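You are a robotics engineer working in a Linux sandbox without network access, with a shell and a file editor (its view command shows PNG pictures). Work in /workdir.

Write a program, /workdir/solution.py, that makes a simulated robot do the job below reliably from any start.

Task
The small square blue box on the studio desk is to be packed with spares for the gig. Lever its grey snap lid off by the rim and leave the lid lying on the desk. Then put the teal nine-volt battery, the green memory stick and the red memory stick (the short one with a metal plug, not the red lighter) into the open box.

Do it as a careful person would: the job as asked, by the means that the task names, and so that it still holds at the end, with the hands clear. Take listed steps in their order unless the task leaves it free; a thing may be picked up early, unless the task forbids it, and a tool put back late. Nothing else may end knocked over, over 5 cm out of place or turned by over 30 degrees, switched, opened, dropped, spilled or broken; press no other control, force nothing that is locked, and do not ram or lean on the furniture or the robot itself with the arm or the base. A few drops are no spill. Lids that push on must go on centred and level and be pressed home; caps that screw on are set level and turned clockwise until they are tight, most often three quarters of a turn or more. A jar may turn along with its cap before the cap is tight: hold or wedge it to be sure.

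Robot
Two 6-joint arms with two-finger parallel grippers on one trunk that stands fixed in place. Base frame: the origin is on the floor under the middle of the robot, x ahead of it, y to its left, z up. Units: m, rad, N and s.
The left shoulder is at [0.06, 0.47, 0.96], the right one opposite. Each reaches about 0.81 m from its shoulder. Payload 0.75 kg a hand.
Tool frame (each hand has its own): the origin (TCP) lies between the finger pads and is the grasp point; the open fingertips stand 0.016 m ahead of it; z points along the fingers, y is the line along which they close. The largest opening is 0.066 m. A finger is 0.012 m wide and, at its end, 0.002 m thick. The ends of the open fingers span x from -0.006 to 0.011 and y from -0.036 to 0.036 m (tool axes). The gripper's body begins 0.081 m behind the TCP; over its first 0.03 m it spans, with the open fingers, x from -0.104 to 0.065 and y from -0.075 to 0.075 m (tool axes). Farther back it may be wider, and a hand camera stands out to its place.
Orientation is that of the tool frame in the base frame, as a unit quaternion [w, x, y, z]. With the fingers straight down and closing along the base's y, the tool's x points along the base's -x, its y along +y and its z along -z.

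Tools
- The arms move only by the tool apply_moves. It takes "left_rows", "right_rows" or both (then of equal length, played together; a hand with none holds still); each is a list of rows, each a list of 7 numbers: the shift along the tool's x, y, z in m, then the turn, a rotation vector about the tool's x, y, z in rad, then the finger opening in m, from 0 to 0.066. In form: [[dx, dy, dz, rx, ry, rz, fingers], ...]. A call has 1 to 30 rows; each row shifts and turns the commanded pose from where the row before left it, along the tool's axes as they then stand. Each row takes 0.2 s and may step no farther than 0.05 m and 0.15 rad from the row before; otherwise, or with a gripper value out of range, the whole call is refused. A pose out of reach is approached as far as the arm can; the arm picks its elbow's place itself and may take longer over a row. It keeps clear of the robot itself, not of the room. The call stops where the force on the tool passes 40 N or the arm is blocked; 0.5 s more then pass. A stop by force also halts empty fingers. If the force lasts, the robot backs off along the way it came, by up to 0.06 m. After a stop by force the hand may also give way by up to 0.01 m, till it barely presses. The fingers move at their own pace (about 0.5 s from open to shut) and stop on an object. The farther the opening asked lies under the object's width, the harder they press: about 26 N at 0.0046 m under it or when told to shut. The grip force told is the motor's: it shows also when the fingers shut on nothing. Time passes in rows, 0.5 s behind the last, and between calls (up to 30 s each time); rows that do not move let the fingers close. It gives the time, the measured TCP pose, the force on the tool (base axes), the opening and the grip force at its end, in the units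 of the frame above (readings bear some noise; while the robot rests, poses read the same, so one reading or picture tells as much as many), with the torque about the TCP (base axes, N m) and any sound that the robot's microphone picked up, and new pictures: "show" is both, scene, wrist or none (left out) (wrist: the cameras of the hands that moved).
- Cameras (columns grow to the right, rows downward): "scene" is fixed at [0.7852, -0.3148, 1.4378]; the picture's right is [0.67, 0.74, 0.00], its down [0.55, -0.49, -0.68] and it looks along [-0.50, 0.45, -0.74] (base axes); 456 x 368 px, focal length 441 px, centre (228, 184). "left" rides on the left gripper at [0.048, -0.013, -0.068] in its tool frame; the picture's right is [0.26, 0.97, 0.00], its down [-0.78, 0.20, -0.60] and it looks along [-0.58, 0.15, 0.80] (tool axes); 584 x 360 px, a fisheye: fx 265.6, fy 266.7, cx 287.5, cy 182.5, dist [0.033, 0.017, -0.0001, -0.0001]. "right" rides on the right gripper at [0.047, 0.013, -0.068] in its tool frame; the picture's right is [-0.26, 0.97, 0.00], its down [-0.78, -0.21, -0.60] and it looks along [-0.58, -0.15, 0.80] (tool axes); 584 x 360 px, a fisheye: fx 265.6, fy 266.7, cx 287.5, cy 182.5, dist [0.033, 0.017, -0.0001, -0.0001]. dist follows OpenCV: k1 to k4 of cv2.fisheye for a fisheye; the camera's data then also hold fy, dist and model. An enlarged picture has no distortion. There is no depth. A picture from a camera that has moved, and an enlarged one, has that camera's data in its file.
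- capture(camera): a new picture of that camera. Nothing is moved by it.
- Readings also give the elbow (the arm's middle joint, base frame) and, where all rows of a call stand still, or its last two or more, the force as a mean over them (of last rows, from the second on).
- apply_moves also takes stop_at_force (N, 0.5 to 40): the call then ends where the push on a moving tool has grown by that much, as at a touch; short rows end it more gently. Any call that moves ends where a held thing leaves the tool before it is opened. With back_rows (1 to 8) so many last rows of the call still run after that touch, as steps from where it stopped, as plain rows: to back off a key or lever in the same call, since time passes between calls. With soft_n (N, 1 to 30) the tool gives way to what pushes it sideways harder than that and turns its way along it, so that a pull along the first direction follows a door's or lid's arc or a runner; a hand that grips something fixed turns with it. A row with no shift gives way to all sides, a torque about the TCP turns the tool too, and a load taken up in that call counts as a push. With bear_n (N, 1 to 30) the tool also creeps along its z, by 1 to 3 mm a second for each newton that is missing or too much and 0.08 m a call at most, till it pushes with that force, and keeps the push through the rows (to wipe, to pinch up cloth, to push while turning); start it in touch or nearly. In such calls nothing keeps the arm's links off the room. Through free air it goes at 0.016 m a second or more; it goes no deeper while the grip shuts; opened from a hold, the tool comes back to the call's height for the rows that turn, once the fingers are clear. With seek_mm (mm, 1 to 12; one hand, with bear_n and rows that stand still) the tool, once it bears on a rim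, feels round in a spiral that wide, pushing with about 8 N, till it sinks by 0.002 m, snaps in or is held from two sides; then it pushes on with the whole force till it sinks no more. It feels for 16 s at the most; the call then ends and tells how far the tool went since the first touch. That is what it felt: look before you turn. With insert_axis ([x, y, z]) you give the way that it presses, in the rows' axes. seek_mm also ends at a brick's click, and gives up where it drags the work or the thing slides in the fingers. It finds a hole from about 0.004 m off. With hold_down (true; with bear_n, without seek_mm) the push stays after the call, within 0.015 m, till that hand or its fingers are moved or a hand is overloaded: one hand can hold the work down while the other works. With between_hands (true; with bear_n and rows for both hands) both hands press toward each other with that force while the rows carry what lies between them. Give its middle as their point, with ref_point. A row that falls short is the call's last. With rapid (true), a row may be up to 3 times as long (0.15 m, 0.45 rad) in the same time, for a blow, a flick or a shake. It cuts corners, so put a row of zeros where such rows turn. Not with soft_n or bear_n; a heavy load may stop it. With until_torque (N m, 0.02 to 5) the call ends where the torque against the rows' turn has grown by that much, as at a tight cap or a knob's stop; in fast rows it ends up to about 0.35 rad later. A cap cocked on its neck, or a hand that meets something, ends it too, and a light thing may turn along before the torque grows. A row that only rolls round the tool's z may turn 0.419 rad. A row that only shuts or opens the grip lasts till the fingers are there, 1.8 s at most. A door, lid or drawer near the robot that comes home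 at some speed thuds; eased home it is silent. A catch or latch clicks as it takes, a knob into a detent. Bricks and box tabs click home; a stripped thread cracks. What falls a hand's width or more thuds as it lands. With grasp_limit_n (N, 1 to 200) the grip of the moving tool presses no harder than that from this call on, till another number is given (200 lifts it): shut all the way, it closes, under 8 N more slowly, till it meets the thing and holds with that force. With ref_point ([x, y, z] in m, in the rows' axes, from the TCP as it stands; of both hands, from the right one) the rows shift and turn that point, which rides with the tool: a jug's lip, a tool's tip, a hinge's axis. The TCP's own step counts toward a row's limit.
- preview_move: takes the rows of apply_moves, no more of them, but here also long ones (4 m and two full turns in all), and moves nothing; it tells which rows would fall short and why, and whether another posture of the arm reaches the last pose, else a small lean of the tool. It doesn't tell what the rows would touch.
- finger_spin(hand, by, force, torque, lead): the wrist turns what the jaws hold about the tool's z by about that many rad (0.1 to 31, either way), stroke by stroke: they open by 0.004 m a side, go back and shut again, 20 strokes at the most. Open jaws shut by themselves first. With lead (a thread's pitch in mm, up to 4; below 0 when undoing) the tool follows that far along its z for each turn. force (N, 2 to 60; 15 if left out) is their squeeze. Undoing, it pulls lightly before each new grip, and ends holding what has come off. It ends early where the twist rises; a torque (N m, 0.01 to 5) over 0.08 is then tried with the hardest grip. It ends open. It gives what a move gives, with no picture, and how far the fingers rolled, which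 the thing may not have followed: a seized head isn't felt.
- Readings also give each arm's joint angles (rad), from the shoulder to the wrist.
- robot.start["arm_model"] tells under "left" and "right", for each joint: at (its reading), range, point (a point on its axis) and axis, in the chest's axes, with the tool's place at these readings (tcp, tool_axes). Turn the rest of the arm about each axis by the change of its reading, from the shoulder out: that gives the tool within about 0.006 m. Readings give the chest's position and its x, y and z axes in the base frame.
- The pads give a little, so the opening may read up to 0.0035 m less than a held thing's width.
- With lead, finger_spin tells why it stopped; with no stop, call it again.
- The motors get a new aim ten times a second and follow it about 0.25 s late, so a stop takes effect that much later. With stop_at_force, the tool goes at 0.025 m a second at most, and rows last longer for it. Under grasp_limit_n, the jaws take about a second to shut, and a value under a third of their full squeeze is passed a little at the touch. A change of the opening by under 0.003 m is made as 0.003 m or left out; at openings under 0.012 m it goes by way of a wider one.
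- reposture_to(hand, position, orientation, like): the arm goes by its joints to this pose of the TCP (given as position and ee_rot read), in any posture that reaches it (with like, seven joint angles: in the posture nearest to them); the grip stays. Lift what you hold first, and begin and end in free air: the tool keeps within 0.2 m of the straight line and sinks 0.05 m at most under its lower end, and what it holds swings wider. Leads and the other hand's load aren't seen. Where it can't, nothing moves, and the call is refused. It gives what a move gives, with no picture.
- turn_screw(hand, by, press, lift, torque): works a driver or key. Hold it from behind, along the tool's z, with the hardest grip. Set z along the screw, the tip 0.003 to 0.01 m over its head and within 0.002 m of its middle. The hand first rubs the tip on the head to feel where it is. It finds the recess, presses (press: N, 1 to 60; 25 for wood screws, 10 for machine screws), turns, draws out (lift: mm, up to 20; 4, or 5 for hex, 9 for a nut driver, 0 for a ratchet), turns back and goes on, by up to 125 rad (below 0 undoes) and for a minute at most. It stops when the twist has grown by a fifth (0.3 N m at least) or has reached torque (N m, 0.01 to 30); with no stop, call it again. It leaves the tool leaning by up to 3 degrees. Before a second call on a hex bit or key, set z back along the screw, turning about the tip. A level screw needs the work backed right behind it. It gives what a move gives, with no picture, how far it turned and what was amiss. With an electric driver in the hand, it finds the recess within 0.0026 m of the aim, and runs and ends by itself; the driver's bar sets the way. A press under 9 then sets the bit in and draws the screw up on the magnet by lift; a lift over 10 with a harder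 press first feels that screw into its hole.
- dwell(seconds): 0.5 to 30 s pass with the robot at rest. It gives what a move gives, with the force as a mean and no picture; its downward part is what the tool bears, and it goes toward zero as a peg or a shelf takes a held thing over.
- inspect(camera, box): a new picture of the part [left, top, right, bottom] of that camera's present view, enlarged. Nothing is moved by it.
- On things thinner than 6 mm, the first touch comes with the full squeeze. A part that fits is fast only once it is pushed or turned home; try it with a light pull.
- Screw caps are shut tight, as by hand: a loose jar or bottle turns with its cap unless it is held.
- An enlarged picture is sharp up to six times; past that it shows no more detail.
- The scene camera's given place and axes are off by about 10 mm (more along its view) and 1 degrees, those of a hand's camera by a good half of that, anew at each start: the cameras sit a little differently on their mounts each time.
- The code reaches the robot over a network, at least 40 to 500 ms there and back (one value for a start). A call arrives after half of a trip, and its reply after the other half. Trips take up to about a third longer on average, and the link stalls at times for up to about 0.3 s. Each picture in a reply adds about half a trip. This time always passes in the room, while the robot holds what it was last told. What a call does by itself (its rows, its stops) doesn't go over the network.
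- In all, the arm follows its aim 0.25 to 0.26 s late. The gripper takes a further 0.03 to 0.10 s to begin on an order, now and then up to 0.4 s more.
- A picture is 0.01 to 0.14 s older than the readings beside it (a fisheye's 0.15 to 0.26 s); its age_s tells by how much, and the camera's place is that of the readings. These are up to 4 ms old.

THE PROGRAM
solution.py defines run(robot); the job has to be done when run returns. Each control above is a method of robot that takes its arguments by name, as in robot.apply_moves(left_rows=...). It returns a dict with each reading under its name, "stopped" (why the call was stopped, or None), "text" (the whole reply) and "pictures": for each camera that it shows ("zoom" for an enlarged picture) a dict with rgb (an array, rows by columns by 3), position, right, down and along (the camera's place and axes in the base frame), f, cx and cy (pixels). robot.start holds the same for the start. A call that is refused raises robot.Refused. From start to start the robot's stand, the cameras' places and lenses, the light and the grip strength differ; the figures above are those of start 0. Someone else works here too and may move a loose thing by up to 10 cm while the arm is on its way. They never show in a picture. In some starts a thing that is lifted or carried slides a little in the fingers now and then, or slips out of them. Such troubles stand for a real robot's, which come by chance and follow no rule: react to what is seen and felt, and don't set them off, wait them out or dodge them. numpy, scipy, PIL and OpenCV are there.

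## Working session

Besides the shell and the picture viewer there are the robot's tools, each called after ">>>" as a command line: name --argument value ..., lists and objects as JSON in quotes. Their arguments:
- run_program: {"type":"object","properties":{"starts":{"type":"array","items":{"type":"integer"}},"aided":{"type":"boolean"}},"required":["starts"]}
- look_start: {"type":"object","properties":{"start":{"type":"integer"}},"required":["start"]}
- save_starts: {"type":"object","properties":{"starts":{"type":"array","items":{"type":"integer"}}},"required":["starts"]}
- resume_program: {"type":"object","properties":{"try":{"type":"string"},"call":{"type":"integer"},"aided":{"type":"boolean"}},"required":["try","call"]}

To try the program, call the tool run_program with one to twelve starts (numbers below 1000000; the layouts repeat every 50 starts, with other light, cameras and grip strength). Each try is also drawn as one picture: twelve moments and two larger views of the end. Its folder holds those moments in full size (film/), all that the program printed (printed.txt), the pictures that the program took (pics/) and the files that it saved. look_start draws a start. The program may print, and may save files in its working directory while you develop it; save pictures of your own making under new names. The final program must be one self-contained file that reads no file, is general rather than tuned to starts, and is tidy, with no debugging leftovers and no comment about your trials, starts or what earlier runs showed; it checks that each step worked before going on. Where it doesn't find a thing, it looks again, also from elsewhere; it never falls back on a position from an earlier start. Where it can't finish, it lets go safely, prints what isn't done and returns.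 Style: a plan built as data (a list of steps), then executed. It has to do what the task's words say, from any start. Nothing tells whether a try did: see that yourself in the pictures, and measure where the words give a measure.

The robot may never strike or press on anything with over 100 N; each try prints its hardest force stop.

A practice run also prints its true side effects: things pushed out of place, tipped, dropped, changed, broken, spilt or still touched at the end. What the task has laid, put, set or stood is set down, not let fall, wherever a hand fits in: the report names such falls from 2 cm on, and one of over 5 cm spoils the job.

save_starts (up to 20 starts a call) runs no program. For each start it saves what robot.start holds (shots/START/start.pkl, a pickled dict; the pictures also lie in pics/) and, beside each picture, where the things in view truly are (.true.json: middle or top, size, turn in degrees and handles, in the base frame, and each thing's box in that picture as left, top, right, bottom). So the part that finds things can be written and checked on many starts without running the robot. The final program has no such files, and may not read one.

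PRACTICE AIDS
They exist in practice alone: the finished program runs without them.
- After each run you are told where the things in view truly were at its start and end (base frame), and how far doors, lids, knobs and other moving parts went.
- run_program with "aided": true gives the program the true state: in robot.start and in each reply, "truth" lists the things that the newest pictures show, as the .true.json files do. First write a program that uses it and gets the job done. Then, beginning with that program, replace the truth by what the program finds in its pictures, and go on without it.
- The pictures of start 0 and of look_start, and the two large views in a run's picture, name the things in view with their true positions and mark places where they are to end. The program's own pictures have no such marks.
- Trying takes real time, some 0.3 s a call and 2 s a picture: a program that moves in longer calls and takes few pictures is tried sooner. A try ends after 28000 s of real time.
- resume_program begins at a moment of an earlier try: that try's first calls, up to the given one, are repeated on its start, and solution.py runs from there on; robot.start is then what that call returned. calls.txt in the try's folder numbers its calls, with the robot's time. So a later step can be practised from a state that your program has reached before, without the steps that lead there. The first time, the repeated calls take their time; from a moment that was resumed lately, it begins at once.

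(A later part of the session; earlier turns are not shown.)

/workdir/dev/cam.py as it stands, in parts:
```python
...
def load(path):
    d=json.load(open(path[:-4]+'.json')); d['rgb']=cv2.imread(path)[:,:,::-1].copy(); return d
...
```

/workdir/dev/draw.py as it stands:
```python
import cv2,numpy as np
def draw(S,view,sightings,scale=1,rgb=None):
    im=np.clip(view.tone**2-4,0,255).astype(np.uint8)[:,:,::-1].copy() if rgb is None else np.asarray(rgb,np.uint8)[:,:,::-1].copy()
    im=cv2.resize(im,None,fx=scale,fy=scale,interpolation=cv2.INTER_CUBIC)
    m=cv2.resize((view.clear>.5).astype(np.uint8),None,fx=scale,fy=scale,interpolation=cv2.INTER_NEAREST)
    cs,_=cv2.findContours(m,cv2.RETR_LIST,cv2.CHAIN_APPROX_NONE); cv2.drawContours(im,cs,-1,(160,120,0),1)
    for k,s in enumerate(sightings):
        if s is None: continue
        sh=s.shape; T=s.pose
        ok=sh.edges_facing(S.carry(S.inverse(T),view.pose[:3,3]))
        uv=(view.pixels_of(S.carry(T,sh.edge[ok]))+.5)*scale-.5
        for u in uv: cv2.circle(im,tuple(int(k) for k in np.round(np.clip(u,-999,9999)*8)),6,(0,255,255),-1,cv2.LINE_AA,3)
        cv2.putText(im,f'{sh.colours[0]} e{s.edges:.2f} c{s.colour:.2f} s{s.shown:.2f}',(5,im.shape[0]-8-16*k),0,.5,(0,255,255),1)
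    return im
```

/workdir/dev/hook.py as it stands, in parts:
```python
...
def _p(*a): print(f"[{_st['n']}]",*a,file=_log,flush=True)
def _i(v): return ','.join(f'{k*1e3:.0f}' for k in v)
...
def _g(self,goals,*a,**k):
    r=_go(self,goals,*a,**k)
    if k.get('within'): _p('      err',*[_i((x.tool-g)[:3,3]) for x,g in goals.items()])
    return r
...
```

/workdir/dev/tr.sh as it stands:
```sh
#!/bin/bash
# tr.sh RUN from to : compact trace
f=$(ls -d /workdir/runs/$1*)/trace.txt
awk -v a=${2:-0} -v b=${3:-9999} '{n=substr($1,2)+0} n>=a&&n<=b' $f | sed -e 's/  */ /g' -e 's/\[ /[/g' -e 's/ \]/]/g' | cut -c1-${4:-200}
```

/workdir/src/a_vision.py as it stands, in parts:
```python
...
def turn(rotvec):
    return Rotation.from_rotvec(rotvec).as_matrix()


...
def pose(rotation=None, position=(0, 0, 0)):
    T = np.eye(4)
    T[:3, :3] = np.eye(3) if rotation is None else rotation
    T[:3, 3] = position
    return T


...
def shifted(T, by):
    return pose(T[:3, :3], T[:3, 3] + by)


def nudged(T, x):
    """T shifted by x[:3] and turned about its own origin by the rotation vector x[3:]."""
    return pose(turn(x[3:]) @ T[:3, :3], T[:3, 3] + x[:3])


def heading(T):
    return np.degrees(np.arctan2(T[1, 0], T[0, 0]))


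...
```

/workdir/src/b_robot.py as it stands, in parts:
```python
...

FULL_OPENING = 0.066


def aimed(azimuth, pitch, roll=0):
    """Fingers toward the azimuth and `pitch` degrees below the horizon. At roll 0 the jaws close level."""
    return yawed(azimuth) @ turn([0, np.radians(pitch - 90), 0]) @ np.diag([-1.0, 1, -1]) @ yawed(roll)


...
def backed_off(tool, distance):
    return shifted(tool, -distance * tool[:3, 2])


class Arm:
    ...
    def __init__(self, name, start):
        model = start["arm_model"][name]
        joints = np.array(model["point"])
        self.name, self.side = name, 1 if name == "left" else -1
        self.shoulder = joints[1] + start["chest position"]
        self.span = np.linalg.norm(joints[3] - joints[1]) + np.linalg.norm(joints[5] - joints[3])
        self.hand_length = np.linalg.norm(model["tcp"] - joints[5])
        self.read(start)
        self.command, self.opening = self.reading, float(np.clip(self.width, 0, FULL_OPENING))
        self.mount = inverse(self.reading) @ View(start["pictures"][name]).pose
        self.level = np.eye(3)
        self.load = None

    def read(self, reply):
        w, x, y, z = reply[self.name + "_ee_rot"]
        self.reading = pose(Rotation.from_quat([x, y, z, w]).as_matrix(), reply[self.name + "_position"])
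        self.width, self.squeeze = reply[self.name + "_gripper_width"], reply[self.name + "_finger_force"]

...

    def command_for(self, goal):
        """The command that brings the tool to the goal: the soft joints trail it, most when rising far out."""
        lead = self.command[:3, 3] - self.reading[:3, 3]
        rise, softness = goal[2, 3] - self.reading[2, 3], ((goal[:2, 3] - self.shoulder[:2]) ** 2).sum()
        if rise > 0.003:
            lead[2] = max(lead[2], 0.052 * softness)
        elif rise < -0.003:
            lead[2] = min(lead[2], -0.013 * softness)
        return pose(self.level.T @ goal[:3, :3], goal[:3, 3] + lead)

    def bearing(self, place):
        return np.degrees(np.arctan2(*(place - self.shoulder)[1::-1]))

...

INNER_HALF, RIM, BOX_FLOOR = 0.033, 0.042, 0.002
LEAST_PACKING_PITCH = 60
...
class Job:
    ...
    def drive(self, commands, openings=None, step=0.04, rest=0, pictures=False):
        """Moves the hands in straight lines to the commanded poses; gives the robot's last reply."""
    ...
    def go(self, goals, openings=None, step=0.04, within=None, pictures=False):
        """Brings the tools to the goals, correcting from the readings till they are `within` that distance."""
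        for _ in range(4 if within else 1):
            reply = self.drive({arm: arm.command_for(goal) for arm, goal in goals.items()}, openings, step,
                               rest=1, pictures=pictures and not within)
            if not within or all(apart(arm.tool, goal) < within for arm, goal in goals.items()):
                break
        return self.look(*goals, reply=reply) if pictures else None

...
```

```bash
cd /workdir; dev/tr.sh 037 23 95 150 | sed -e 's/| battery.*| lid/| lid/' | grep -v -e wide 
```

```text
[23] TRUE box [439, 76, 776] y-89 t8 | lid [439, 81, 808] y-89 t8
[23] l 438,110,808 lag 7,9,1 w45.6 f2 r 451,36,832 lag 5,-11,-21 w18.6 f1
[24] HEARD pop None
[24] TRUE box [437, 68, 771] y-88 t0 | lid [435, 90, 805] y-90 t4
[24] l 431,101,809 lag 1,1,2 w45.0 f0 r 444,44,835 lag -2,-4,-18 w18.0 f0
[24] == lever_up
[25] TRUE box [437, 67, 771] y-88 t0
[25] r 444,44,852 lag -1,-4,-25 w18.0 f0
[26] r 446,14,934 lag 1,2,-17 w18.0 f0
[27] TRUE box [437, 63, 771] y-88 t0 | lid [435, 84, 807] y-90 t7
[27] l 431,100,809 lag 1,0,2 w34.1 f0
[28] TRUE box [437, 62, 772] y-88 t2 | lid [435, 82, 809] y-90 t9
[28] l 431,99,811 lag 1,-1,4 w30.4 f29
[29] TRUE box [434, 79, 771] y-87 t0 | lid [432, 88, 851] y-91 t40
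[29] l 429,100,863 lag -1,-0,-13 w15.5 f29
[29] == lay_lid 
[30] TRUE lid [441, 203, 855] y-90 t40
[30] l 438,215,866 lag -1,-1,-10 w15.5 f29
[31] TRUE lid [439, 204, 781] y-89 t40
[31] l 435,216,793 lag -3,-2,7 w15.5 f29
[32] TRUE lid [441, 203, 781] y-90 t39
[32] l 438,214,792 lag -3,-3,10 w15.5 f29
[32] err 0,-1,4
[33] TRUE lid [441, 205, 779] y-90 t34
[33] l 438,214,792 lag -3,-3,10 w29.5 f0
[34] TRUE lid [441, 209, 769] y-89 t14
[34] l 437,215,776 lag -3,-2,9 w43.4 f0
[35] TRUE lid [442, 211, 766] y-90 t9
[35] l 441,229,776 lag 1,-7,7 w43.7 f0
[36] TRUE lid [440, 217, 761] y-88 t0
[36] l 436,263,803 lag -2,-3,-9 w44.6 f0
[36] == check_lid
[36] == survey left
[37] r 302,-297,1006 lag 2,4,-2 w18.0 f0
[38] l 435,264,873 lag -3,-2,-10 w44.6 f0
[39] l 373,112,974 lag -1,2,2 w59.5 f0
[39] v039_020_OPEN_BOX near e0.81 c0.81 s1.00 at 448,75,753 yaw-87 lean3 d -3,-3,-0
[40] v040_021_OPEN_BOX near e0.89 c0.94 s1.00 at 428,67,731 yaw-87 lean3 d -8,-10,-18
[41] v041_023_LID near e0.90 c1.00 s0.98 at 439,215,747 yaw2 lean1 d 5,30,0
[41] == pick right battery Grip(quarter_turns=0, pitch=66)
[42] l 302,295,991 lag 1,-3,-2 w59.5 f0
[43] r 439,-159,894 lag -2,-2,4 w48.0 f0
[43] v043_024_BATTERY near e1.00 c0.97 s1.00 at 484,-141,775 yaw-5 lean1 d -7,12,3
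[44] r 457,-137,852 lag -1,-1,4 w48.0 f0
[44] v044_025_BATTERY near e0.93 c0.96 s1.00 at 481,-144,776 yaw-4 lean2 d -2,-3,1
[45] r 466,-138,826 lag -1,3,7 w48.0 f0
[45] v045_026_BATTERY near e0.87 c0.96 s1.00 at 482,-145,777 yaw-4 lean2 d 1,-1,1
[46] r 476,-144,801 lag -4,4,9 w47.7 f0
[47] r 478,-143,801 lag -4,6,12 w47.7 f0
[48] err -0,2,2
[48] v048_027_BATTERY near e0.97 c0.94 s1.00 at 483,-144,780 yaw-4 lean3 d 0,1,3
[49] TRUE battery [483, -138, 792] y-88 t0
[49] r 481,-142,801 lag -1,6,11 w25.1 f29
[50] TRUE battery [479, -147, 819] y-88 t2
[50] r 478,-151,828 lag -4,-2,-18 w25.1 f29
[50] == lower_into_box right battery
[51] TRUE battery [444, 60, 882] y-3 t4
[51] r 444,58,895 lag 2,-2,2 w25.1 f29
[51] v051_028_BATTERY hand e0.97 c0.90 s0.91 at 444,61,875 yaw84 lean1 d -0,-2,1
[51] v051_029_OPEN_BOX near e0.98 c0.65 s0.60 at 431,84,753 yaw-90 lean3 d -6,8,3
[52] TRUE battery [437, 79, 826] y-6 t0
[52] r 438,76,839 lag 3,-0,5 w25.1 f29
[52] v052_030_BATTERY hand e0.98 c0.81 s0.91 at 439,79,819 yaw80 lean2 d 0,-0,-0
[52] v052_031_OPEN_BOX near e0.93 c0.79 s0.48 at 434,78,750 yaw-91 lean0 d 0,0,-2
[53] TRUE battery [437, 80, 818] y-6 t0
[53] r 438,77,832 lag 3,2,8 w25.1 f29
[54] TRUE battery [434, 77, 808] y-6 t1
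[54] r 436,74,821 lag 2,1,1 w25.1 f29
[55] TRUE battery [432, 72, 814] y-7 t3
[55] r 433,70,827 lag -2,-4,-25 w25.1 f29
[56] TRUE battery [440, 82, 843] y-7 t1
[56] r 441,79,856 lag 1,-0,3 w25.1 f28
[56] err 3,4,28
[57] TRUE battery [438, 80, 775] y-6 t0
[57] r 440,77,788 lag 3,2,7 w25.1 f29
[58] TRUE box [430, 77, 771] y-90 t0 | battery [435, 77, 766] y-6 t1
[58] r 437,74,779 lag 3,1,-1 w25.1 f29
[59] TRUE box [427, 73, 771] y-89 t0 | battery [430, 71, 769] y-6 t3
[59] r 432,69,782 lag -3,-5,-28 w25.1 f29
[60] TRUE battery [440, 83, 805] y-7 t1
[60] r 441,80,818 lag 1,-0,3 w25.1 f29
[60] err 4,5,31
[60] == let_go right
[61] TRUE box [428, 82, 771] y-87 t0 | battery [436, 90, 767] y-146 t90
[61] r 441,81,818 lag 1,0,3 w33.2 f0
[62] r 440,80,852 lag -0,-1,-11 w33.2 f0
[62] == look_into_box right battery
[63] r 438,76,886 lag 1,1,-7 w33.2 f0
[64] r 424,59,824 lag 1,-3,-21 w62.0 f0
[64] v064_032_OPEN_BOX near e0.88 c0.91 s0.97 at 432,79,750 yaw-91 lean1 d -3,1,0
[64] v064_033_BATTERY inbox e0.57 c0.67 s1.00 at 440,89,757 yaw-77 lean19 d 8,9,5
[64] v064_034_BATTERY_ON_EDGE inbox e0.86 c0.64 s1.00 at 441,89,753 yaw99 lean1 d 9,9,1
[66] r 422,59,864 lag -1,-3,-27 w62.0 f0
[67] r 437,-104,970 lag 1,3,-14 w50.2 f0
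[67] == pick right green memory stick Grip(quarter_turns=0, pitch=66)
[68] r 471,-77,898 lag 2,1,8 w40.0 f0
[68] v068_037_GREEN_STICK near e0.92 c0.90 s1.00 at 520,-75,776 yaw-4 lean1 d -0,2,0
[69] r 487,-74,846 lag -3,1,5 w40.0 f0
[69] v069_038_GREEN_STICK near e0.86 c0.94 s1.00 at 519,-75,779 yaw-4 lean0 d -1,0,4
[70] r 504,-74,823 lag -2,1,4 w40.0 f0
[70] v070_039_GREEN_STICK near e0.85 c0.95 s1.00 at 520,-74,780 yaw-4 lean1 d 1,2,0
[71] r 515,-72,800 lag -2,3,7 w40.0 f0
[72] err -0,1,2
[72] v072_040_GREEN_STICK near e0.89 c0.93 s1.00 at 519,-74,779 yaw-4 lean2 d -0,-1,-0
[73] TRUE stick [516, -67, 788] y-90 t0
[73] r 516,-71,800 lag -2,3,7 w17.0 f29
[74] TRUE stick [513, -74, 814] y-90 t3
[74] r 512,-77,827 lag -5,-3,-24 w17.0 f29
[74] == lower_into_box right green memory stick
[75] TRUE stick [427, 71, 873] y-38 t1 | lid [440, 217, 761] y-88 t0
[75] r 427,68,888 lag 1,-1,4 w17.0 f29
[75] v075_041_GREEN_STICK hand e0.86 c0.94 s1.00 at 430,71,868 yaw48 lean2 d -0,-1,2
[75] v075_042_OPEN_BOX near e1.00 c0.78 s0.60 at 427,81,749 yaw-90 lean2 d -5,1,-1
[76] TRUE stick [429, 83, 808] y-37 t1
[76] r 431,80,823 lag 2,-2,3 w17.0 f30
[76] v076_043_GREEN_STICK hand e0.73 c0.94 s1.00 at 433,82,803 yaw49 lean2 d -0,-0,0
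[76] v076_044_OPEN_BOX near e0.98 c0.86 s0.52 at 432,81,749 yaw-90 lean1 d 1,-1,0
[77] TRUE stick [431, 86, 803] y-37 t0
[77] r 432,83,817 lag 4,2,8 w17.0 f29
[78] TRUE battery [436, 90, 767] y75 t90 | stick [426, 79, 784] y-37 t1
[78] r 428,77,799 lag 2,-1,-8 w17.0 f29
[79] TRUE box [428, 81, 771] y-87 t0 | battery [435, 88, 767] y-133 t90 | stick [426, 79, 803] y-37 t2
[79] r 427,77,818 lag -1,-4,-20 w17.0 f30
[80] TRUE stick [430, 86, 800] y-37 t0
[80] r 431,84,814 lag 1,-1,5 w17.0 f29
[80] err 1,4,-1
[81] TRUE stick [430, 86, 787] y-37 t0
[81] r 431,83,801 lag 2,2,8 w17.0 f29
[82] TRUE battery [435, 88, 767] y109 t90 | stick [429, 85, 784] y-37 t1
[82] r 431,82,799 lag 3,5,8 w17.0 f29
[82] err 1,2,-0
[82] == let_go right
[83] TRUE box [431, 79, 771] y-87 t0 | battery [438, 86, 767] y79 t90 | stick [421, 80, 776] y-67 t45
[83] r 431,82,799 lag 2,5,8 w24.8 f0
[84] TRUE box [426, 71, 771] y-87 t0 | battery [433, 79, 767] y-162 t90 | stick [416, 73, 776] y-68 t45
[84] r 426,74,836 lag -3,-3,-26 w24.8 f0
[84] == look_into_box right green memory stick
[85] r 429,78,900 lag 1,1,4 w24.8 f0
[86] r 416,63,824 lag -4,-1,-21 w62.0 f0
[86] v086_045_OPEN_BOX near e0.95 c0.84 s0.98 at 428,70,749 yaw-90 lean0 d -3,-11,-0
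[86] v086_046_GREEN_STICK inbox e0.74 c0.92 s0.91 at 422,74,772 yaw32 lean32 d -6,4,-5
[86] == pick right red memory stick Grip(quarter_turns=0, pitch=68)
[87] r 416,62,865 lag -4,-3,-26 w62.0 f0
[88] r 396,-89,901 lag -1,3,-12 w40.0 f0
[88] v088_047_RED_STICK near e0.82 c0.76 s1.00 at 433,-88,771 yaw-4 lean6 d -4,5,5
[89] r 408,-85,850 lag 0,4,8 w40.0 f0
[89] v089_048_RED_STICK near e0.88 c0.91 s1.00 at 434,-86,772 yaw-4 lean6 d 1,2,0
[90] r 418,-88,812 lag -2,1,4 w40.0 f0
[90] v090_049_RED_STICK near e0.79 c0.94 s1.00 at 434,-84,775 yaw-4 lean6 d -0,2,4
[91] r 429,-81,800 lag -2,4,11 w40.3 f1
[92] r 430,-80,800 lag -2,8,18 w40.9 f2
[93] r 431,-80,800 lag -1,12,24 w40.9 f3
[94] r 431,-80,801 lag -0,16,31 w40.9 f3
[95] err 1,4,7
[95] v095_050_RED_STICK near e0.81 c0.89 s1.00 at 429,-84,780 yaw-4 lean2 d -4,0,5
```

```bash
cd /workdir; cat src/a_vision.py src/b_robot.py > solution.py; cat >> solution.py <<'EOF'

import pickle
def run(robot):
    job=Job(robot); rng=np.random.default_rng(1); log=[]
    L,R=job.arms
    def rec(r): log.append({a.name:(a.command.copy(),a.reading.copy(),r[a.name+'_joint angles'],r[a.name+'_ft_force']) for a in job.arms})
    for cl,cr in (((0.42,0.2,0.9,0,85),(0.45,-0.12,0.9,20,66)),((0.44,0.1,0.88,-30,70),(0.35,-0.25,0.92,0,90)),((0.3,0.3,0.95,0,90),(0.43,0.06,0.88,70,64))):
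        c={L:pose(aimed(*cl[3:]),cl[:3]),R:pose(aimed(*cr[3:]),cr[:3])}
        rec(job.drive(c,rest=1))
        for k in range(22):
            s=[0.02,0.008,0.003][k%3]
            if k%3==0: base={a:shifted(c[a],rng.uniform(-1,1,3)*s) for a in c}
            else: base={a:shifted(base[a],rng.uniform(-1,1,3)*s) for a in c}
            try: rec(job.drive(base,step=0.012,rest=1))
            except Setback as e: print(e)
    pickle.dump((log,robot.start['arm_model'],robot.start['chest position']),open('lag.pkl','wb'))
EOF
python3 - <<'EOF'
import pickle,numpy as np
np.set_printoptions(precision=3,suppress=True)
s=pickle.load(open('/workdir/shots/5/start.pkl','rb'))
for k,v in s['arm_model']['right'].items(): print(k,np.array(v) if not isinstance(v,str) else v)
EOF
```

```text
at [0.915 0.337 0.    1.169 0.    1.648 0.915]
range [[-3.054  3.054]
 [-1.815  1.222]
 [ 0.     0.   ]
 [ 0.035  3.107]
 [-3.054  3.054]
 [-1.833  2.199]
 [-3.054  3.054]]
point [[ 0.06  -0.47  -0.048]
 [ 0.06  -0.47   0.   ]
 [ 0.06  -0.47   0.   ]
 [ 0.155 -0.347  0.263]
 [ 0.277 -0.189  0.277]
 [ 0.337 -0.11   0.283]
 [ 0.337 -0.111  0.178]]
axis [[ 0.     0.     1.   ]
 [-0.792  0.61   0.   ]
 [ 0.     0.     0.   ]
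 [-0.792  0.61   0.   ]
 [ 0.609  0.791  0.065]
 [-0.792  0.61   0.   ]
 [-0.007 -0.009 -1.   ]]
slides [False False False False False False False]
tcp [ 0.336 -0.112  0.083]
tool_axes [[-1.     0.001  0.006]
 [ 0.001  1.    -0.009]
 [-0.006 -0.009 -1.   ]]
```

>>> run_program --starts '[5,2]'

```text
start 5: the program ran to its end; ended at 81 s after 69 calls; force stops 0; side effects: none; picture: runs/038_start5/film.png
truly, at the start (base frame, m): ear plug box middle [0.44, 0.08, 0.771], turned -90.0 degrees; nine volt battery middle [0.48, -0.14, 0.792], turned -90.0 degrees; memory stick middle [0.426, -0.08, 0.787], turned -90.0 degrees; memory stick middle [0.516, -0.07, 0.787], turned -90.0 degrees; laptop lid middle [0.476, -0.191, 0.78], turned to -0.0 degrees (shut 0.0, open 103.0); ear plug box lid middle [0.44, 0.08, 0.803], turned -90.0 degrees; laptop middle [0.483, -0.191, 0.761], turned -86.0 degrees; white adapter lead middle [0.515, 0.027, 0.759]; usb plug middle [0.516, 0.02, 0.754], turned 80.0 degrees; jack plug middle [0.572, 0.006, 0.754], turned 13.0 degrees; usb plug middle [0.624, -0.019, 0.754], turned 38.0 degrees; video adapter middle [0.57, 0.115, 0.755], turned 76.0 degrees; loose usb cable middle [0.61, 0.131, 0.755]
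truly, at the end (base frame, m): ear plug box middle [0.44, 0.08, 0.771], turned -90.0 degrees; nine volt battery middle [0.48, -0.14, 0.792], turned -90.0 degrees; memory stick middle [0.426, -0.08, 0.787], turned -90.0 degrees; memory stick middle [0.516, -0.07, 0.787], turned -90.0 degrees; ear plug box lid middle [0.44, 0.08, 0.803], turned -90.0 degrees; white adapter lead middle [0.515, 0.027, 0.759]; usb plug middle [0.516, 0.02, 0.754], turned 80.0 degrees; video adapter middle [0.57, 0.115, 0.755], turned 76.0 degrees; jack plug middle [0.572, 0.006, 0.754], turned 13.0 degrees; loose usb cable middle [0.61, 0.131, 0.755]; usb plug middle [0.624, -0.019, 0.754], turned 38.0 degrees; laptop lid middle [0.476, -0.191, 0.78], turned to -0.0 degrees (shut 0.0, open 103.0); laptop middle [0.483, -0.191, 0.761], turned -86.0 degrees; lighter middle [0.699, 0.032, 0.757], turned -164.0 degrees; loose audio cable middle [0.702, 0.108, 0.763]; loose usb cable middle [0.703, 0.081, 0.758]
truly, parts that move: laptop lid turns from 0 (shut) to 103 (open) degrees: -0 at the start, -0 to -0 on the way, -0 at the end; kick fader slides from 0 (shut) to 80 (open) mm: -0 at the start, -0 to -0 on the way, -0 at the end; first f key turns from 0 (shut) to 4 (open) degrees: -0 at the start, -0 to -0 on the way, -0 at the end

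start 2: the program ran to its end; ended at 86 s after 69 calls; force stops 0; side effects: none; picture: runs/038_start2/film.png
truly, at the start (base frame, m): ear plug box middle [0.39, 0.08, 0.771], turned -90.0 degrees; nine volt battery middle [0.43, -0.14, 0.792], turned -90.0 degrees; memory stick middle [0.376, -0.08, 0.787], turned -90.0 degrees; memory stick middle [0.466, -0.07, 0.787], turned -90.0 degrees; laptop lid middle [0.426, -0.191, 0.78], turned to -0.0 degrees (shut 0.0, open 103.0); ear plug box lid middle [0.39, 0.08, 0.803], turned -90.0 degrees; laptop middle [0.433, -0.191, 0.761], turned -86.0 degrees; white adapter lead middle [0.465, 0.027, 0.759]; usb plug middle [0.466, 0.02, 0.754], turned 80.0 degrees; jack plug middle [0.522, 0.006, 0.754], turned 13.0 degrees; usb plug middle [0.574, -0.019, 0.754], turned 38.0 degrees; video adapter middle [0.52, 0.115, 0.755], turned 76.0 degrees; loose usb cable middle [0.559, 0.132, 0.755]; usb hub lead middle [0.628, -0.226, 0.754]; usb hub middle [0.666, -0.07, 0.76], turned -78.0 degrees; lighter middle [0.649, 0.032, 0.757], turned -164.0 degrees
truly, at the end (base frame, m): ear plug box middle [0.39, 0.08, 0.771], turned -90.0 degrees; nine volt battery middle [0.43, -0.14, 0.792], turned -90.0 degrees; memory stick middle [0.376, -0.08, 0.787], turned -90.0 degrees; memory stick middle [0.466, -0.07, 0.787], turned -90.0 degrees; ear plug box lid middle [0.39, 0.08, 0.803], turned -90.0 degrees; white adapter lead middle [0.465, 0.027, 0.759]; usb plug middle [0.466, 0.02, 0.754], turned 80.0 degrees; video adapter middle [0.52, 0.115, 0.755], turned 76.0 degrees; jack plug middle [0.522, 0.006, 0.754], turned 13.0 degrees; loose usb cable middle [0.559, 0.132, 0.755]; usb plug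 middle [0.574, -0.019, 0.754], turned 38.0 degrees; lighter middle [0.649, 0.032, 0.757], turned -164.0 degrees; loose audio cable middle [0.652, 0.109, 0.763]; loose usb cable middle [0.653, 0.081, 0.758]; laptop lid middle [0.426, -0.191, 0.78], turned to -0.0 degrees (shut 0.0, open 103.0); loose audio cable middle [0.689, -0.02, 0.782]
truly, parts that move: laptop lid turns from 0 (shut) to 103 (open) degrees: -0 at the start, -0 to -0 on the way, -0 at the end; kick fader slides from 0 (shut) to 80 (open) mm: -0 at the start, -0 to -0 on the way, -0 at the end
```

```bash
cd /workdir; cat > dev/lag.py <<'EOF'
import pickle,numpy as np,sys
from scipy.spatial.transform import Rotation as R
np.set_printoptions(precision=1,suppress=True,linewidth=200)
def jac(model,q,chest):
    P=np.array(model['point'])+chest; A=np.array(model['axis']); tcp=np.array(model['tcp'])+chest
    P=P.copy();A=A.copy()
    for j in range(7):
        r=R.from_rotvec(A[j]*(q[j]-model['at'][j])).as_matrix()
        tcp=P[j]+r@(tcp-P[j]); P[j+1:]=P[j]+(P[j+1:]-P[j])@r.T; A[j+1:]=A[j+1:]@r.T
    return np.hstack([np.cross(A,tcp-P),A]).T,tcp
for f in sys.argv[1:]:
  log,am,chest=pickle.load(open(f,'rb'))
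  for h in('left','right'):
    rows=[];qp=None
    for e in log:
        c,r,q,F=e[h]; q=np.array(q); J,tcp=jac(am[h],q,np.array(chest))
        d=np.r_[c[:3,3]-r[:3,3],R.from_matrix(c[:3,:3]@r[:3,:3].T).as_rotvec()]
        lead=np.linalg.pinv(J)@d
        if qp is not None: rows.append((lead*1e3,(q-qp)*1e3))
        qp=q
    L=np.array([r[0] for r in rows]); D=np.array([r[1] for r in rows])
    print(f,h)
    for j in (0,1,3,4,5,6):
        s=''
        for seg in (slice(0,22),slice(23,45),slice(46,None)):
            l,d=L[seg,j],D[seg,j]
            for m in (d>2.5,d<-2.5): s+=f" {l[m].mean():6.1f}±{l[m].std():3.1f}" if m.sum() else '     -     '
            s+=' |'
        print(j,s)
    if h=='right' and f==sys.argv[1]:
        for k in range(0,22): print(L[k][[0,1,3,4,5,6]],D[k][[0,1,3,4,5,6]])
EOF
python3 dev/lag.py runs/038_start5/lag.pkl runs/038_start2/lag.pkl
```

```text
runs/038_start5/lag.pkl left
0     3.9±0.9   -2.4±0.6 |    4.6±0.4   -0.9±1.0 |    4.6±1.2   -1.5±1.1 |
1     9.6±1.0  -27.6±1.1 |    9.1±0.7  -31.7±1.7 |   14.0±1.0  -13.1±0.7 |
3    11.2±1.8   -6.8±2.1 |   12.0±2.1   -6.0±2.1 |    9.1±1.4   -9.6±1.2 |
4      -        -8.8±0.0 |   -4.0±1.2   -9.2±0.7 |     -          -      |
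5    -2.6±1.8  -10.1±1.0 |   -4.0±2.2  -10.9±1.8 |    0.4±1.1   -7.5±2.0 |
6     5.9±1.7   -0.6±0.8 |    7.1±1.6    0.7±1.9 |    4.0±1.0   -2.0±1.0 |
runs/038_start5/lag.pkl right
0     3.5±0.7   -2.1±0.5 |    2.3±0.9   -3.1±0.8 |    2.9±0.4   -3.6±0.9 |
1    12.2±0.9  -26.7±1.4 |   14.3±1.7  -21.6±0.8 |    6.0±3.7  -42.9±2.9 |
3     7.3±1.6   -7.6±1.7 |    7.6±0.7   -7.3±1.4 |   13.4±3.8    0.2±6.4 |
4    -0.8±1.2   -3.9±1.7 |     -          -      |    5.1±1.6    3.4±0.5 |
5    -0.4±1.1   -6.1±1.3 |    0.6±1.6   -6.5±1.4 |   -2.4±1.6   -6.1±2.8 |
6     1.3±1.4   -6.0±2.0 |    2.1±1.7   -4.5±0.9 |    1.8±3.1   -4.3±2.6 |
[-2.4 13.  -7.  -2.6 -6.8 -3.6] [-40.  28. -18.  17.  -5. -54.]
[ 3.   3.6  6.4 -5.9 -6.9  2.1] [12.  0.  0. -5. -2. 18.]
[-0.4 -0.5  6.4 -3.7 -6.3 -0.9] [ 0.  0.  9. -2. -4.  0.]
[  2.5 -25.1   6.2  -3.4  -1.1   0.4] [ 35. -35.  16.  -7.  46.  31.]
[  0.1 -27.    7.    0.3   0.7  -6.4] [  0. -28.  17.   0.   7.   0.]
[ -1.5 -25.8  -3.2   0.5  -1.   -7. ] [ 0.  0.  0.  4. 10. -7.]
[ 4.   5.4  3.6 -5.9 -8.3  3.2] [ 23.   0.   2. -18. -22.  42.]
[ 3.6  1.1 -5.  -2.7 -1.5 -1.1] [ 0.  0. -2. -2.  5.  0.]
[-2.6 -2.  -6.2  0.3 -1.7 -7.7] [ 0.  0.  0.  4.  3. -5.]
[-2.1 12.6 -5.9 -0.4 -8.9 -6.2] [ -32.  101. -115.   16.   -1.  -42.]
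[ 0.5 10.9 -6.2 -1.8 -3.5 -1.6] [  0.  27. -28.   0.   0.   0.]
[-1.3 12.2 -5.1 -1.4 -6.2 -3.2] [-5.  0. -4.  3.  0. -7.]
[  4.1 -29.2   9.   -2.5  -4.1  -0.7] [ 40. -96. 138. -23.  -2.  56.]
[  4.2 -21.4   6.8  -2.   -4.9   0.1] [ 14.  -2.   7. -10.  -7.  21.]
[  4.9 -24.4  10.4  -4.6  -6.6   2.7] [ 2.  0.  7. -2. -5.  5.]
[ -3.  -25.8   5.4  -1.   -4.1  -8.5] [-33. -12.  77.   0. -70. -17.]
[ -2.3 -11.9  -7.9   0.6  -2.7  -6.5] [-4.  0. -3.  0.  0. -7.]
[ 1.1 -8.4 -5.9 -5.  -2.8  2.9] [0. 0. 0. 0. 0. 0.]
[ -3.4 -26.1  -9.8   0.4   1.4  -7.9] [  0. -14.  -7.  12.  33. -16.]
[  3.4 -21.3  -9.1  -3.5   0.3  -0.1] [ 0.  0. -6.  0.  3.  0.]
[  4.1 -22.6  -2.1  -5.3  -5.    2.9] [ 0. -2.  0.  0.  0.  2.]
[-1.6 12.2 -9.7 -2.3 -6.  -3.3] [-14.   0. -26.   7.  -3. -18.]
runs/038_start2/lag.pkl left
0     3.4±0.8   -1.1±0.9 |    0.9±0.9   -3.5±0.6 |    3.4±1.3   -1.9±1.5 |
1    10.9±0.8  -22.2±0.5 |    5.0±0.8  -31.2±0.3 |   12.7±0.7  -11.3±0.7 |
3     6.8±1.5  -10.3±1.8 |   14.7±1.8   -1.0±1.7 |    8.9±1.8   -7.3±2.4 |
4    -2.3±0.0   -6.1±0.0 |    4.1±2.4    0.3±2.3 |     -          -      |
5     6.5±1.6   -1.6±2.0 |   -3.7±1.4  -12.6±2.1 |    2.2±1.2   -7.0±1.5 |
6     5.6±0.8   -1.7±1.1 |   -1.0±2.0   -8.2±1.3 |    1.1±2.1   -5.8±2.5 |
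runs/038_start2/lag.pkl right
0     3.6±0.8   -1.0±0.8 |    5.2±0.4    0.9±1.1 |    2.7±0.5   -1.6±0.4 |
1    13.1±1.7  -25.4±1.1 |   13.3±0.5  -19.5±1.7 |    7.7±2.8  -37.8±1.8 |
3     7.3±1.3   -8.7±1.8 |    6.1±2.0   -9.3±1.7 |    8.2±4.1   -7.0±4.6 |
4    -4.5±1.1   -8.8±1.7 |     -          -      |    0.0±1.5   -4.4±1.1 |
5     1.2±1.1   -6.2±0.9 |    4.0±1.6   -4.8±1.8 |    3.3±3.0   -5.3±3.3 |
6     6.0±1.5    0.7±1.4 |    9.6±1.3    3.5±1.4 |    5.6±1.6   -1.3±1.8 |
```

```bash
cd /workdir; python3 - <<'EOF'
p='src/b_robot.py'; s=open(p).read()
def rep(a,b):
    global s
    assert s.count(a)==1,(s.count(a),a)
    s=s.replace(a,b)
rep('''        joints = np.array(model["point"])
        self.name, self.side = name, 1 if name == "left" else -1
        self.shoulder = joints[1] + start["chest position"]
        self.span = np.linalg.norm(joints[3] - joints[1]) + np.linalg.norm(joints[5] - joints[3])
        self.hand_length = np.linalg.norm(model["tcp"] - joints[5])
''','''        self.name, self.side = name, 1 if name == "left" else -1
        self.chain = np.vstack([model["point"], model["tcp"]]) + start["chest position"]
        self.axes, self.chain_angles = np.array(model["axis"]), np.array(model["at"])
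        self.shoulder, elbow, wrist, tcp = self.chain[[1, 3, 5, 7]]
        self.span = np.linalg.norm(elbow - self.shoulder) + np.linalg.norm(wrist - elbow)
        self.hand_length = np.linalg.norm(tcp - wrist)
''')
rep('''        self.width, self.squeeze = reply''','''        self.angles = np.array(reply[self.name + "_joint angles"])
        self.width, self.squeeze = reply''')
a=s.index('    def command_for(self'); b=s.index('    def bearing(self')
s=s[:a]+'''    def jacobian(self, angles):
        chain, axes = self.chain.copy(), self.axes.copy()
        for j, angle in enumerate(angles - self.chain_angles):
            rotation = turn(axes[j] * angle)
            chain[j:], axes[j:] = chain[j] + (chain[j:] - chain[j]) @ rotation.T, axes[j:] @ rotation.T
        return np.hstack([np.cross(axes, chain[-1] - chain[:-1]), axes]).T

    def command_for(self, goal):
        """The command that brings the tool to the goal, though each joint trails it by its friction and sag."""
        goal, angles = pose(self.level.T @ goal[:3, :3], goal[:3, 3]), self.angles
        lead = np.linalg.pinv(self.jacobian(angles), 0.01) @ twist(self.reading, self.command)
        for _ in range(10):
            jacobian = self.jacobian(angles)
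            way = np.linalg.pinv(jacobian, 0.01) @ twist(self.reading, goal)
            angles = angles + way / 10
        reach = np.linalg.norm(backed_off(goal, self.hand_length)[:2, 3] - self.shoulder[:2])
        onward = np.array([2.5, 21 - 25 * reach, 0, 7, 0, 0, 0]) / 1000
        back = np.array([-2.0, 19 - 100 * reach, 0, -7, 0, 0, 0]) / 1000
        lead = np.clip(lead, back - SPARE_LEAD, onward + SPARE_LEAD)
        lead = np.where((way > 0.001) & (onward > 0), np.maximum(lead, onward), lead)
        lead = np.where((way < -0.001) & (back < 0), np.minimum(lead, back), lead)
        return nudged(goal, jacobian @ lead)

'''+s[b:]
rep("FULL_OPENING = 0.066\n","FULL_OPENING = 0.066\nSPARE_LEAD = np.array([3, 6, 0, 6, 12, 12, 12]) / 1000\n")
rep("INNER_HALF, RIM, BOX_FLOOR = 0.033, 0.042, 0.002","INNER_HALF, RIM, BOX_FLOOR = 0.033, 0.042, 0.004")
rep("for _ in range(4 if within else 1):","for _ in range(3 if within else 1):")
open(p,'w').write(s)
p='src/a_vision.py'; s=open(p).read()
rep('''def heading(T):''','''def twist(A, B):
    """The nudge that takes A to B."""
    return np.r_[B[:3, 3] - A[:3, 3], Rotation.from_matrix(B[:3, :3] @ A[:3, :3].T).as_rotvec()]


def heading(T):''')
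open(p,'w').write(s)
p='dev/hook.py'; s=open(p).read()
rep("    if k.get('within'): _p('      err',*[_i((x.tool-g)[:3,3]) for x,g in goals.items()])","    _p('      err',*[_i((x.tool-g)[:3,3]) for x,g in goals.items()])")
open(p,'w').write(s)
EOF
cat > dev/tr.sh <<'EOF'
#!/bin/bash
# tr.sh RUN from to width : compact trace
f=$(ls -d /workdir/runs/$1*|head -1)/trace.txt
awk -v a=${2:-0} -v b=${3:-9999} '{n=substr($1,2)+0} n>=a&&n<=b' $f | sed -e 's/  */ /g' -e 's/\[ /[/g' -e 's/ \]/]/g' -e 's/, /,/g' | awk '{ if ($2=="err") {$1=""; printf "%s", $0} else if ($2=="TRUE") {$1="";$2=""; printf "\n  T%s", $0} else printf "\n%s",$0 } END{print ""}' | sed -E 's/^\[[0-9]+\] v([0-9]+_[0-9]+)_/ v\1 /' | cut -c1-${4:-200}
EOF
./build.sh
```

```text
1192 solution.py
```

>>> run_program --starts '[5]' --aided true

```text
start 5: the program ran to its end; ended at 295 s after 181 calls; force stops 3, the hardest at 40 N; side effects: none; picture: runs/039_start5/film.png
truly, at the start (base frame, m): ear plug box middle [0.44, 0.08, 0.771], turned -90.0 degrees; nine volt battery middle [0.48, -0.14, 0.792], turned -90.0 degrees; memory stick middle [0.426, -0.08, 0.787], turned -90.0 degrees; memory stick middle [0.516, -0.07, 0.787], turned -90.0 degrees; laptop lid middle [0.476, -0.191, 0.78], turned to -0.0 degrees (shut 0.0, open 103.0); ear plug box lid middle [0.44, 0.08, 0.803], turned -90.0 degrees; laptop middle [0.483, -0.191, 0.761], turned -86.0 degrees; white adapter lead middle [0.515, 0.027, 0.759]; usb plug middle [0.516, 0.02, 0.754], turned 80.0 degrees; jack plug middle [0.572, 0.006, 0.754], turned 13.0 degrees; usb plug middle [0.624, -0.019, 0.754], turned 38.0 degrees; video adapter middle [0.57, 0.115, 0.755], turned 76.0 degrees; loose usb cable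 middle [0.61, 0.131, 0.755]
truly, at the end (base frame, m): ear plug box middle [0.434, 0.079, 0.771], turned -90.0 degrees; nine volt battery middle [0.435, 0.077, 0.762], turned -7.0 degrees; memory stick middle [0.434, 0.082, 0.783], turned -43.0 degrees; memory stick middle [0.435, 0.081, 0.775], turned -40.0 degrees; ear plug box lid middle [0.448, 0.207, 0.761], turned -91.0 degrees; kick fader middle [0.414, -0.498, 0.815], slid to -0.0 (shut 0.0, open 0.08); laptop lid middle [0.476, -0.191, 0.78], turned to -0.0 degrees (shut 0.0, open 103.0); first f key middle [0.464, -0.524, 0.856], turned to -0.0 degrees (shut 0.0, open 4.0); snare fader middle [0.414, -0.533, 0.815], slid to -0.0 (shut 0.0, open 0.08); laptop middle [0.483, -0.191, 0.761], turned -86.0 degrees; first f sharp key middle [0.484, -0.536, 0.865], turned to -0.0 degrees (shut 0.0, open 6.0); first g key middle [0.46, -0.548, 0.855], turned to -0.0 degrees (shut 0.0, open 4.0); hats fader middle [0.414, -0.567, 0.815], slid to -0.0 (shut 0.0, open 0.08); red keyboard octave down button middle [0.575, -0.471, 0.88], slid to -0.0 (shut 0.0, open 0.002); first g sharp key middle [0.484, -0.559, 0.865], turned to -0.0 degrees (shut 0.0, open 6.0); first a key middle [0.46, -0.57, 0.855], turned to -0.0 degrees (shut 0.0, open 4.0)
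truly, parts that move: laptop lid turns from 0 (shut) to 103 (open) degrees: -0 at the start, -0 to -0 on the way, -0 at the end; kick fader slides from 0 (shut) to 80 (open) mm: -0 at the start, -0 to -0 on the way, -0 at the end; first f key turns from 0 (shut) to 4 (open) degrees: -0 at the start, -0 to -0 on the way, -0 at the end; snare fader slides from 0 (shut) to 80 (open) mm: -0 at the start, -0 to -0 on the way, -0 at the end; first g key turns from 0 (shut) to 4 (open) degrees: -0 at the start, -0 to -0 on the way, -0 at the end; first f sharp key turns from 0 (shut) to 6 (open) degrees: -0 at the start, -0 to -0 on the way, -0 at the end; hats fader slides from 0 (shut) to 80 (open) mm: -0 at the start, -0 to -0 on the way, -0 at the end; first g sharp key turns from 0 (shut) to 6 (open) degrees: -0 at the start, -0 to -0 on the way, -0 at the end
put the battery into the box: the battery has moved
put the battery into the box: stopped in row 2 (right hand): the force on the tool passed its limit at 40 N (the readings are from after the stop); the commanded pose is now the measured one
put the red memory stick into the box: stopped in row 5 (right hand): the force on the tool passed its limit at 40 N (the readings are from after the stop); the commanded pose is now the measured one
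put the red memory stick into the box: stopped in row 2 (right hand): the force on the tool passed its limit at 40 N (the readings are from after the stop); the commanded pose is now the measured one
Done.
```

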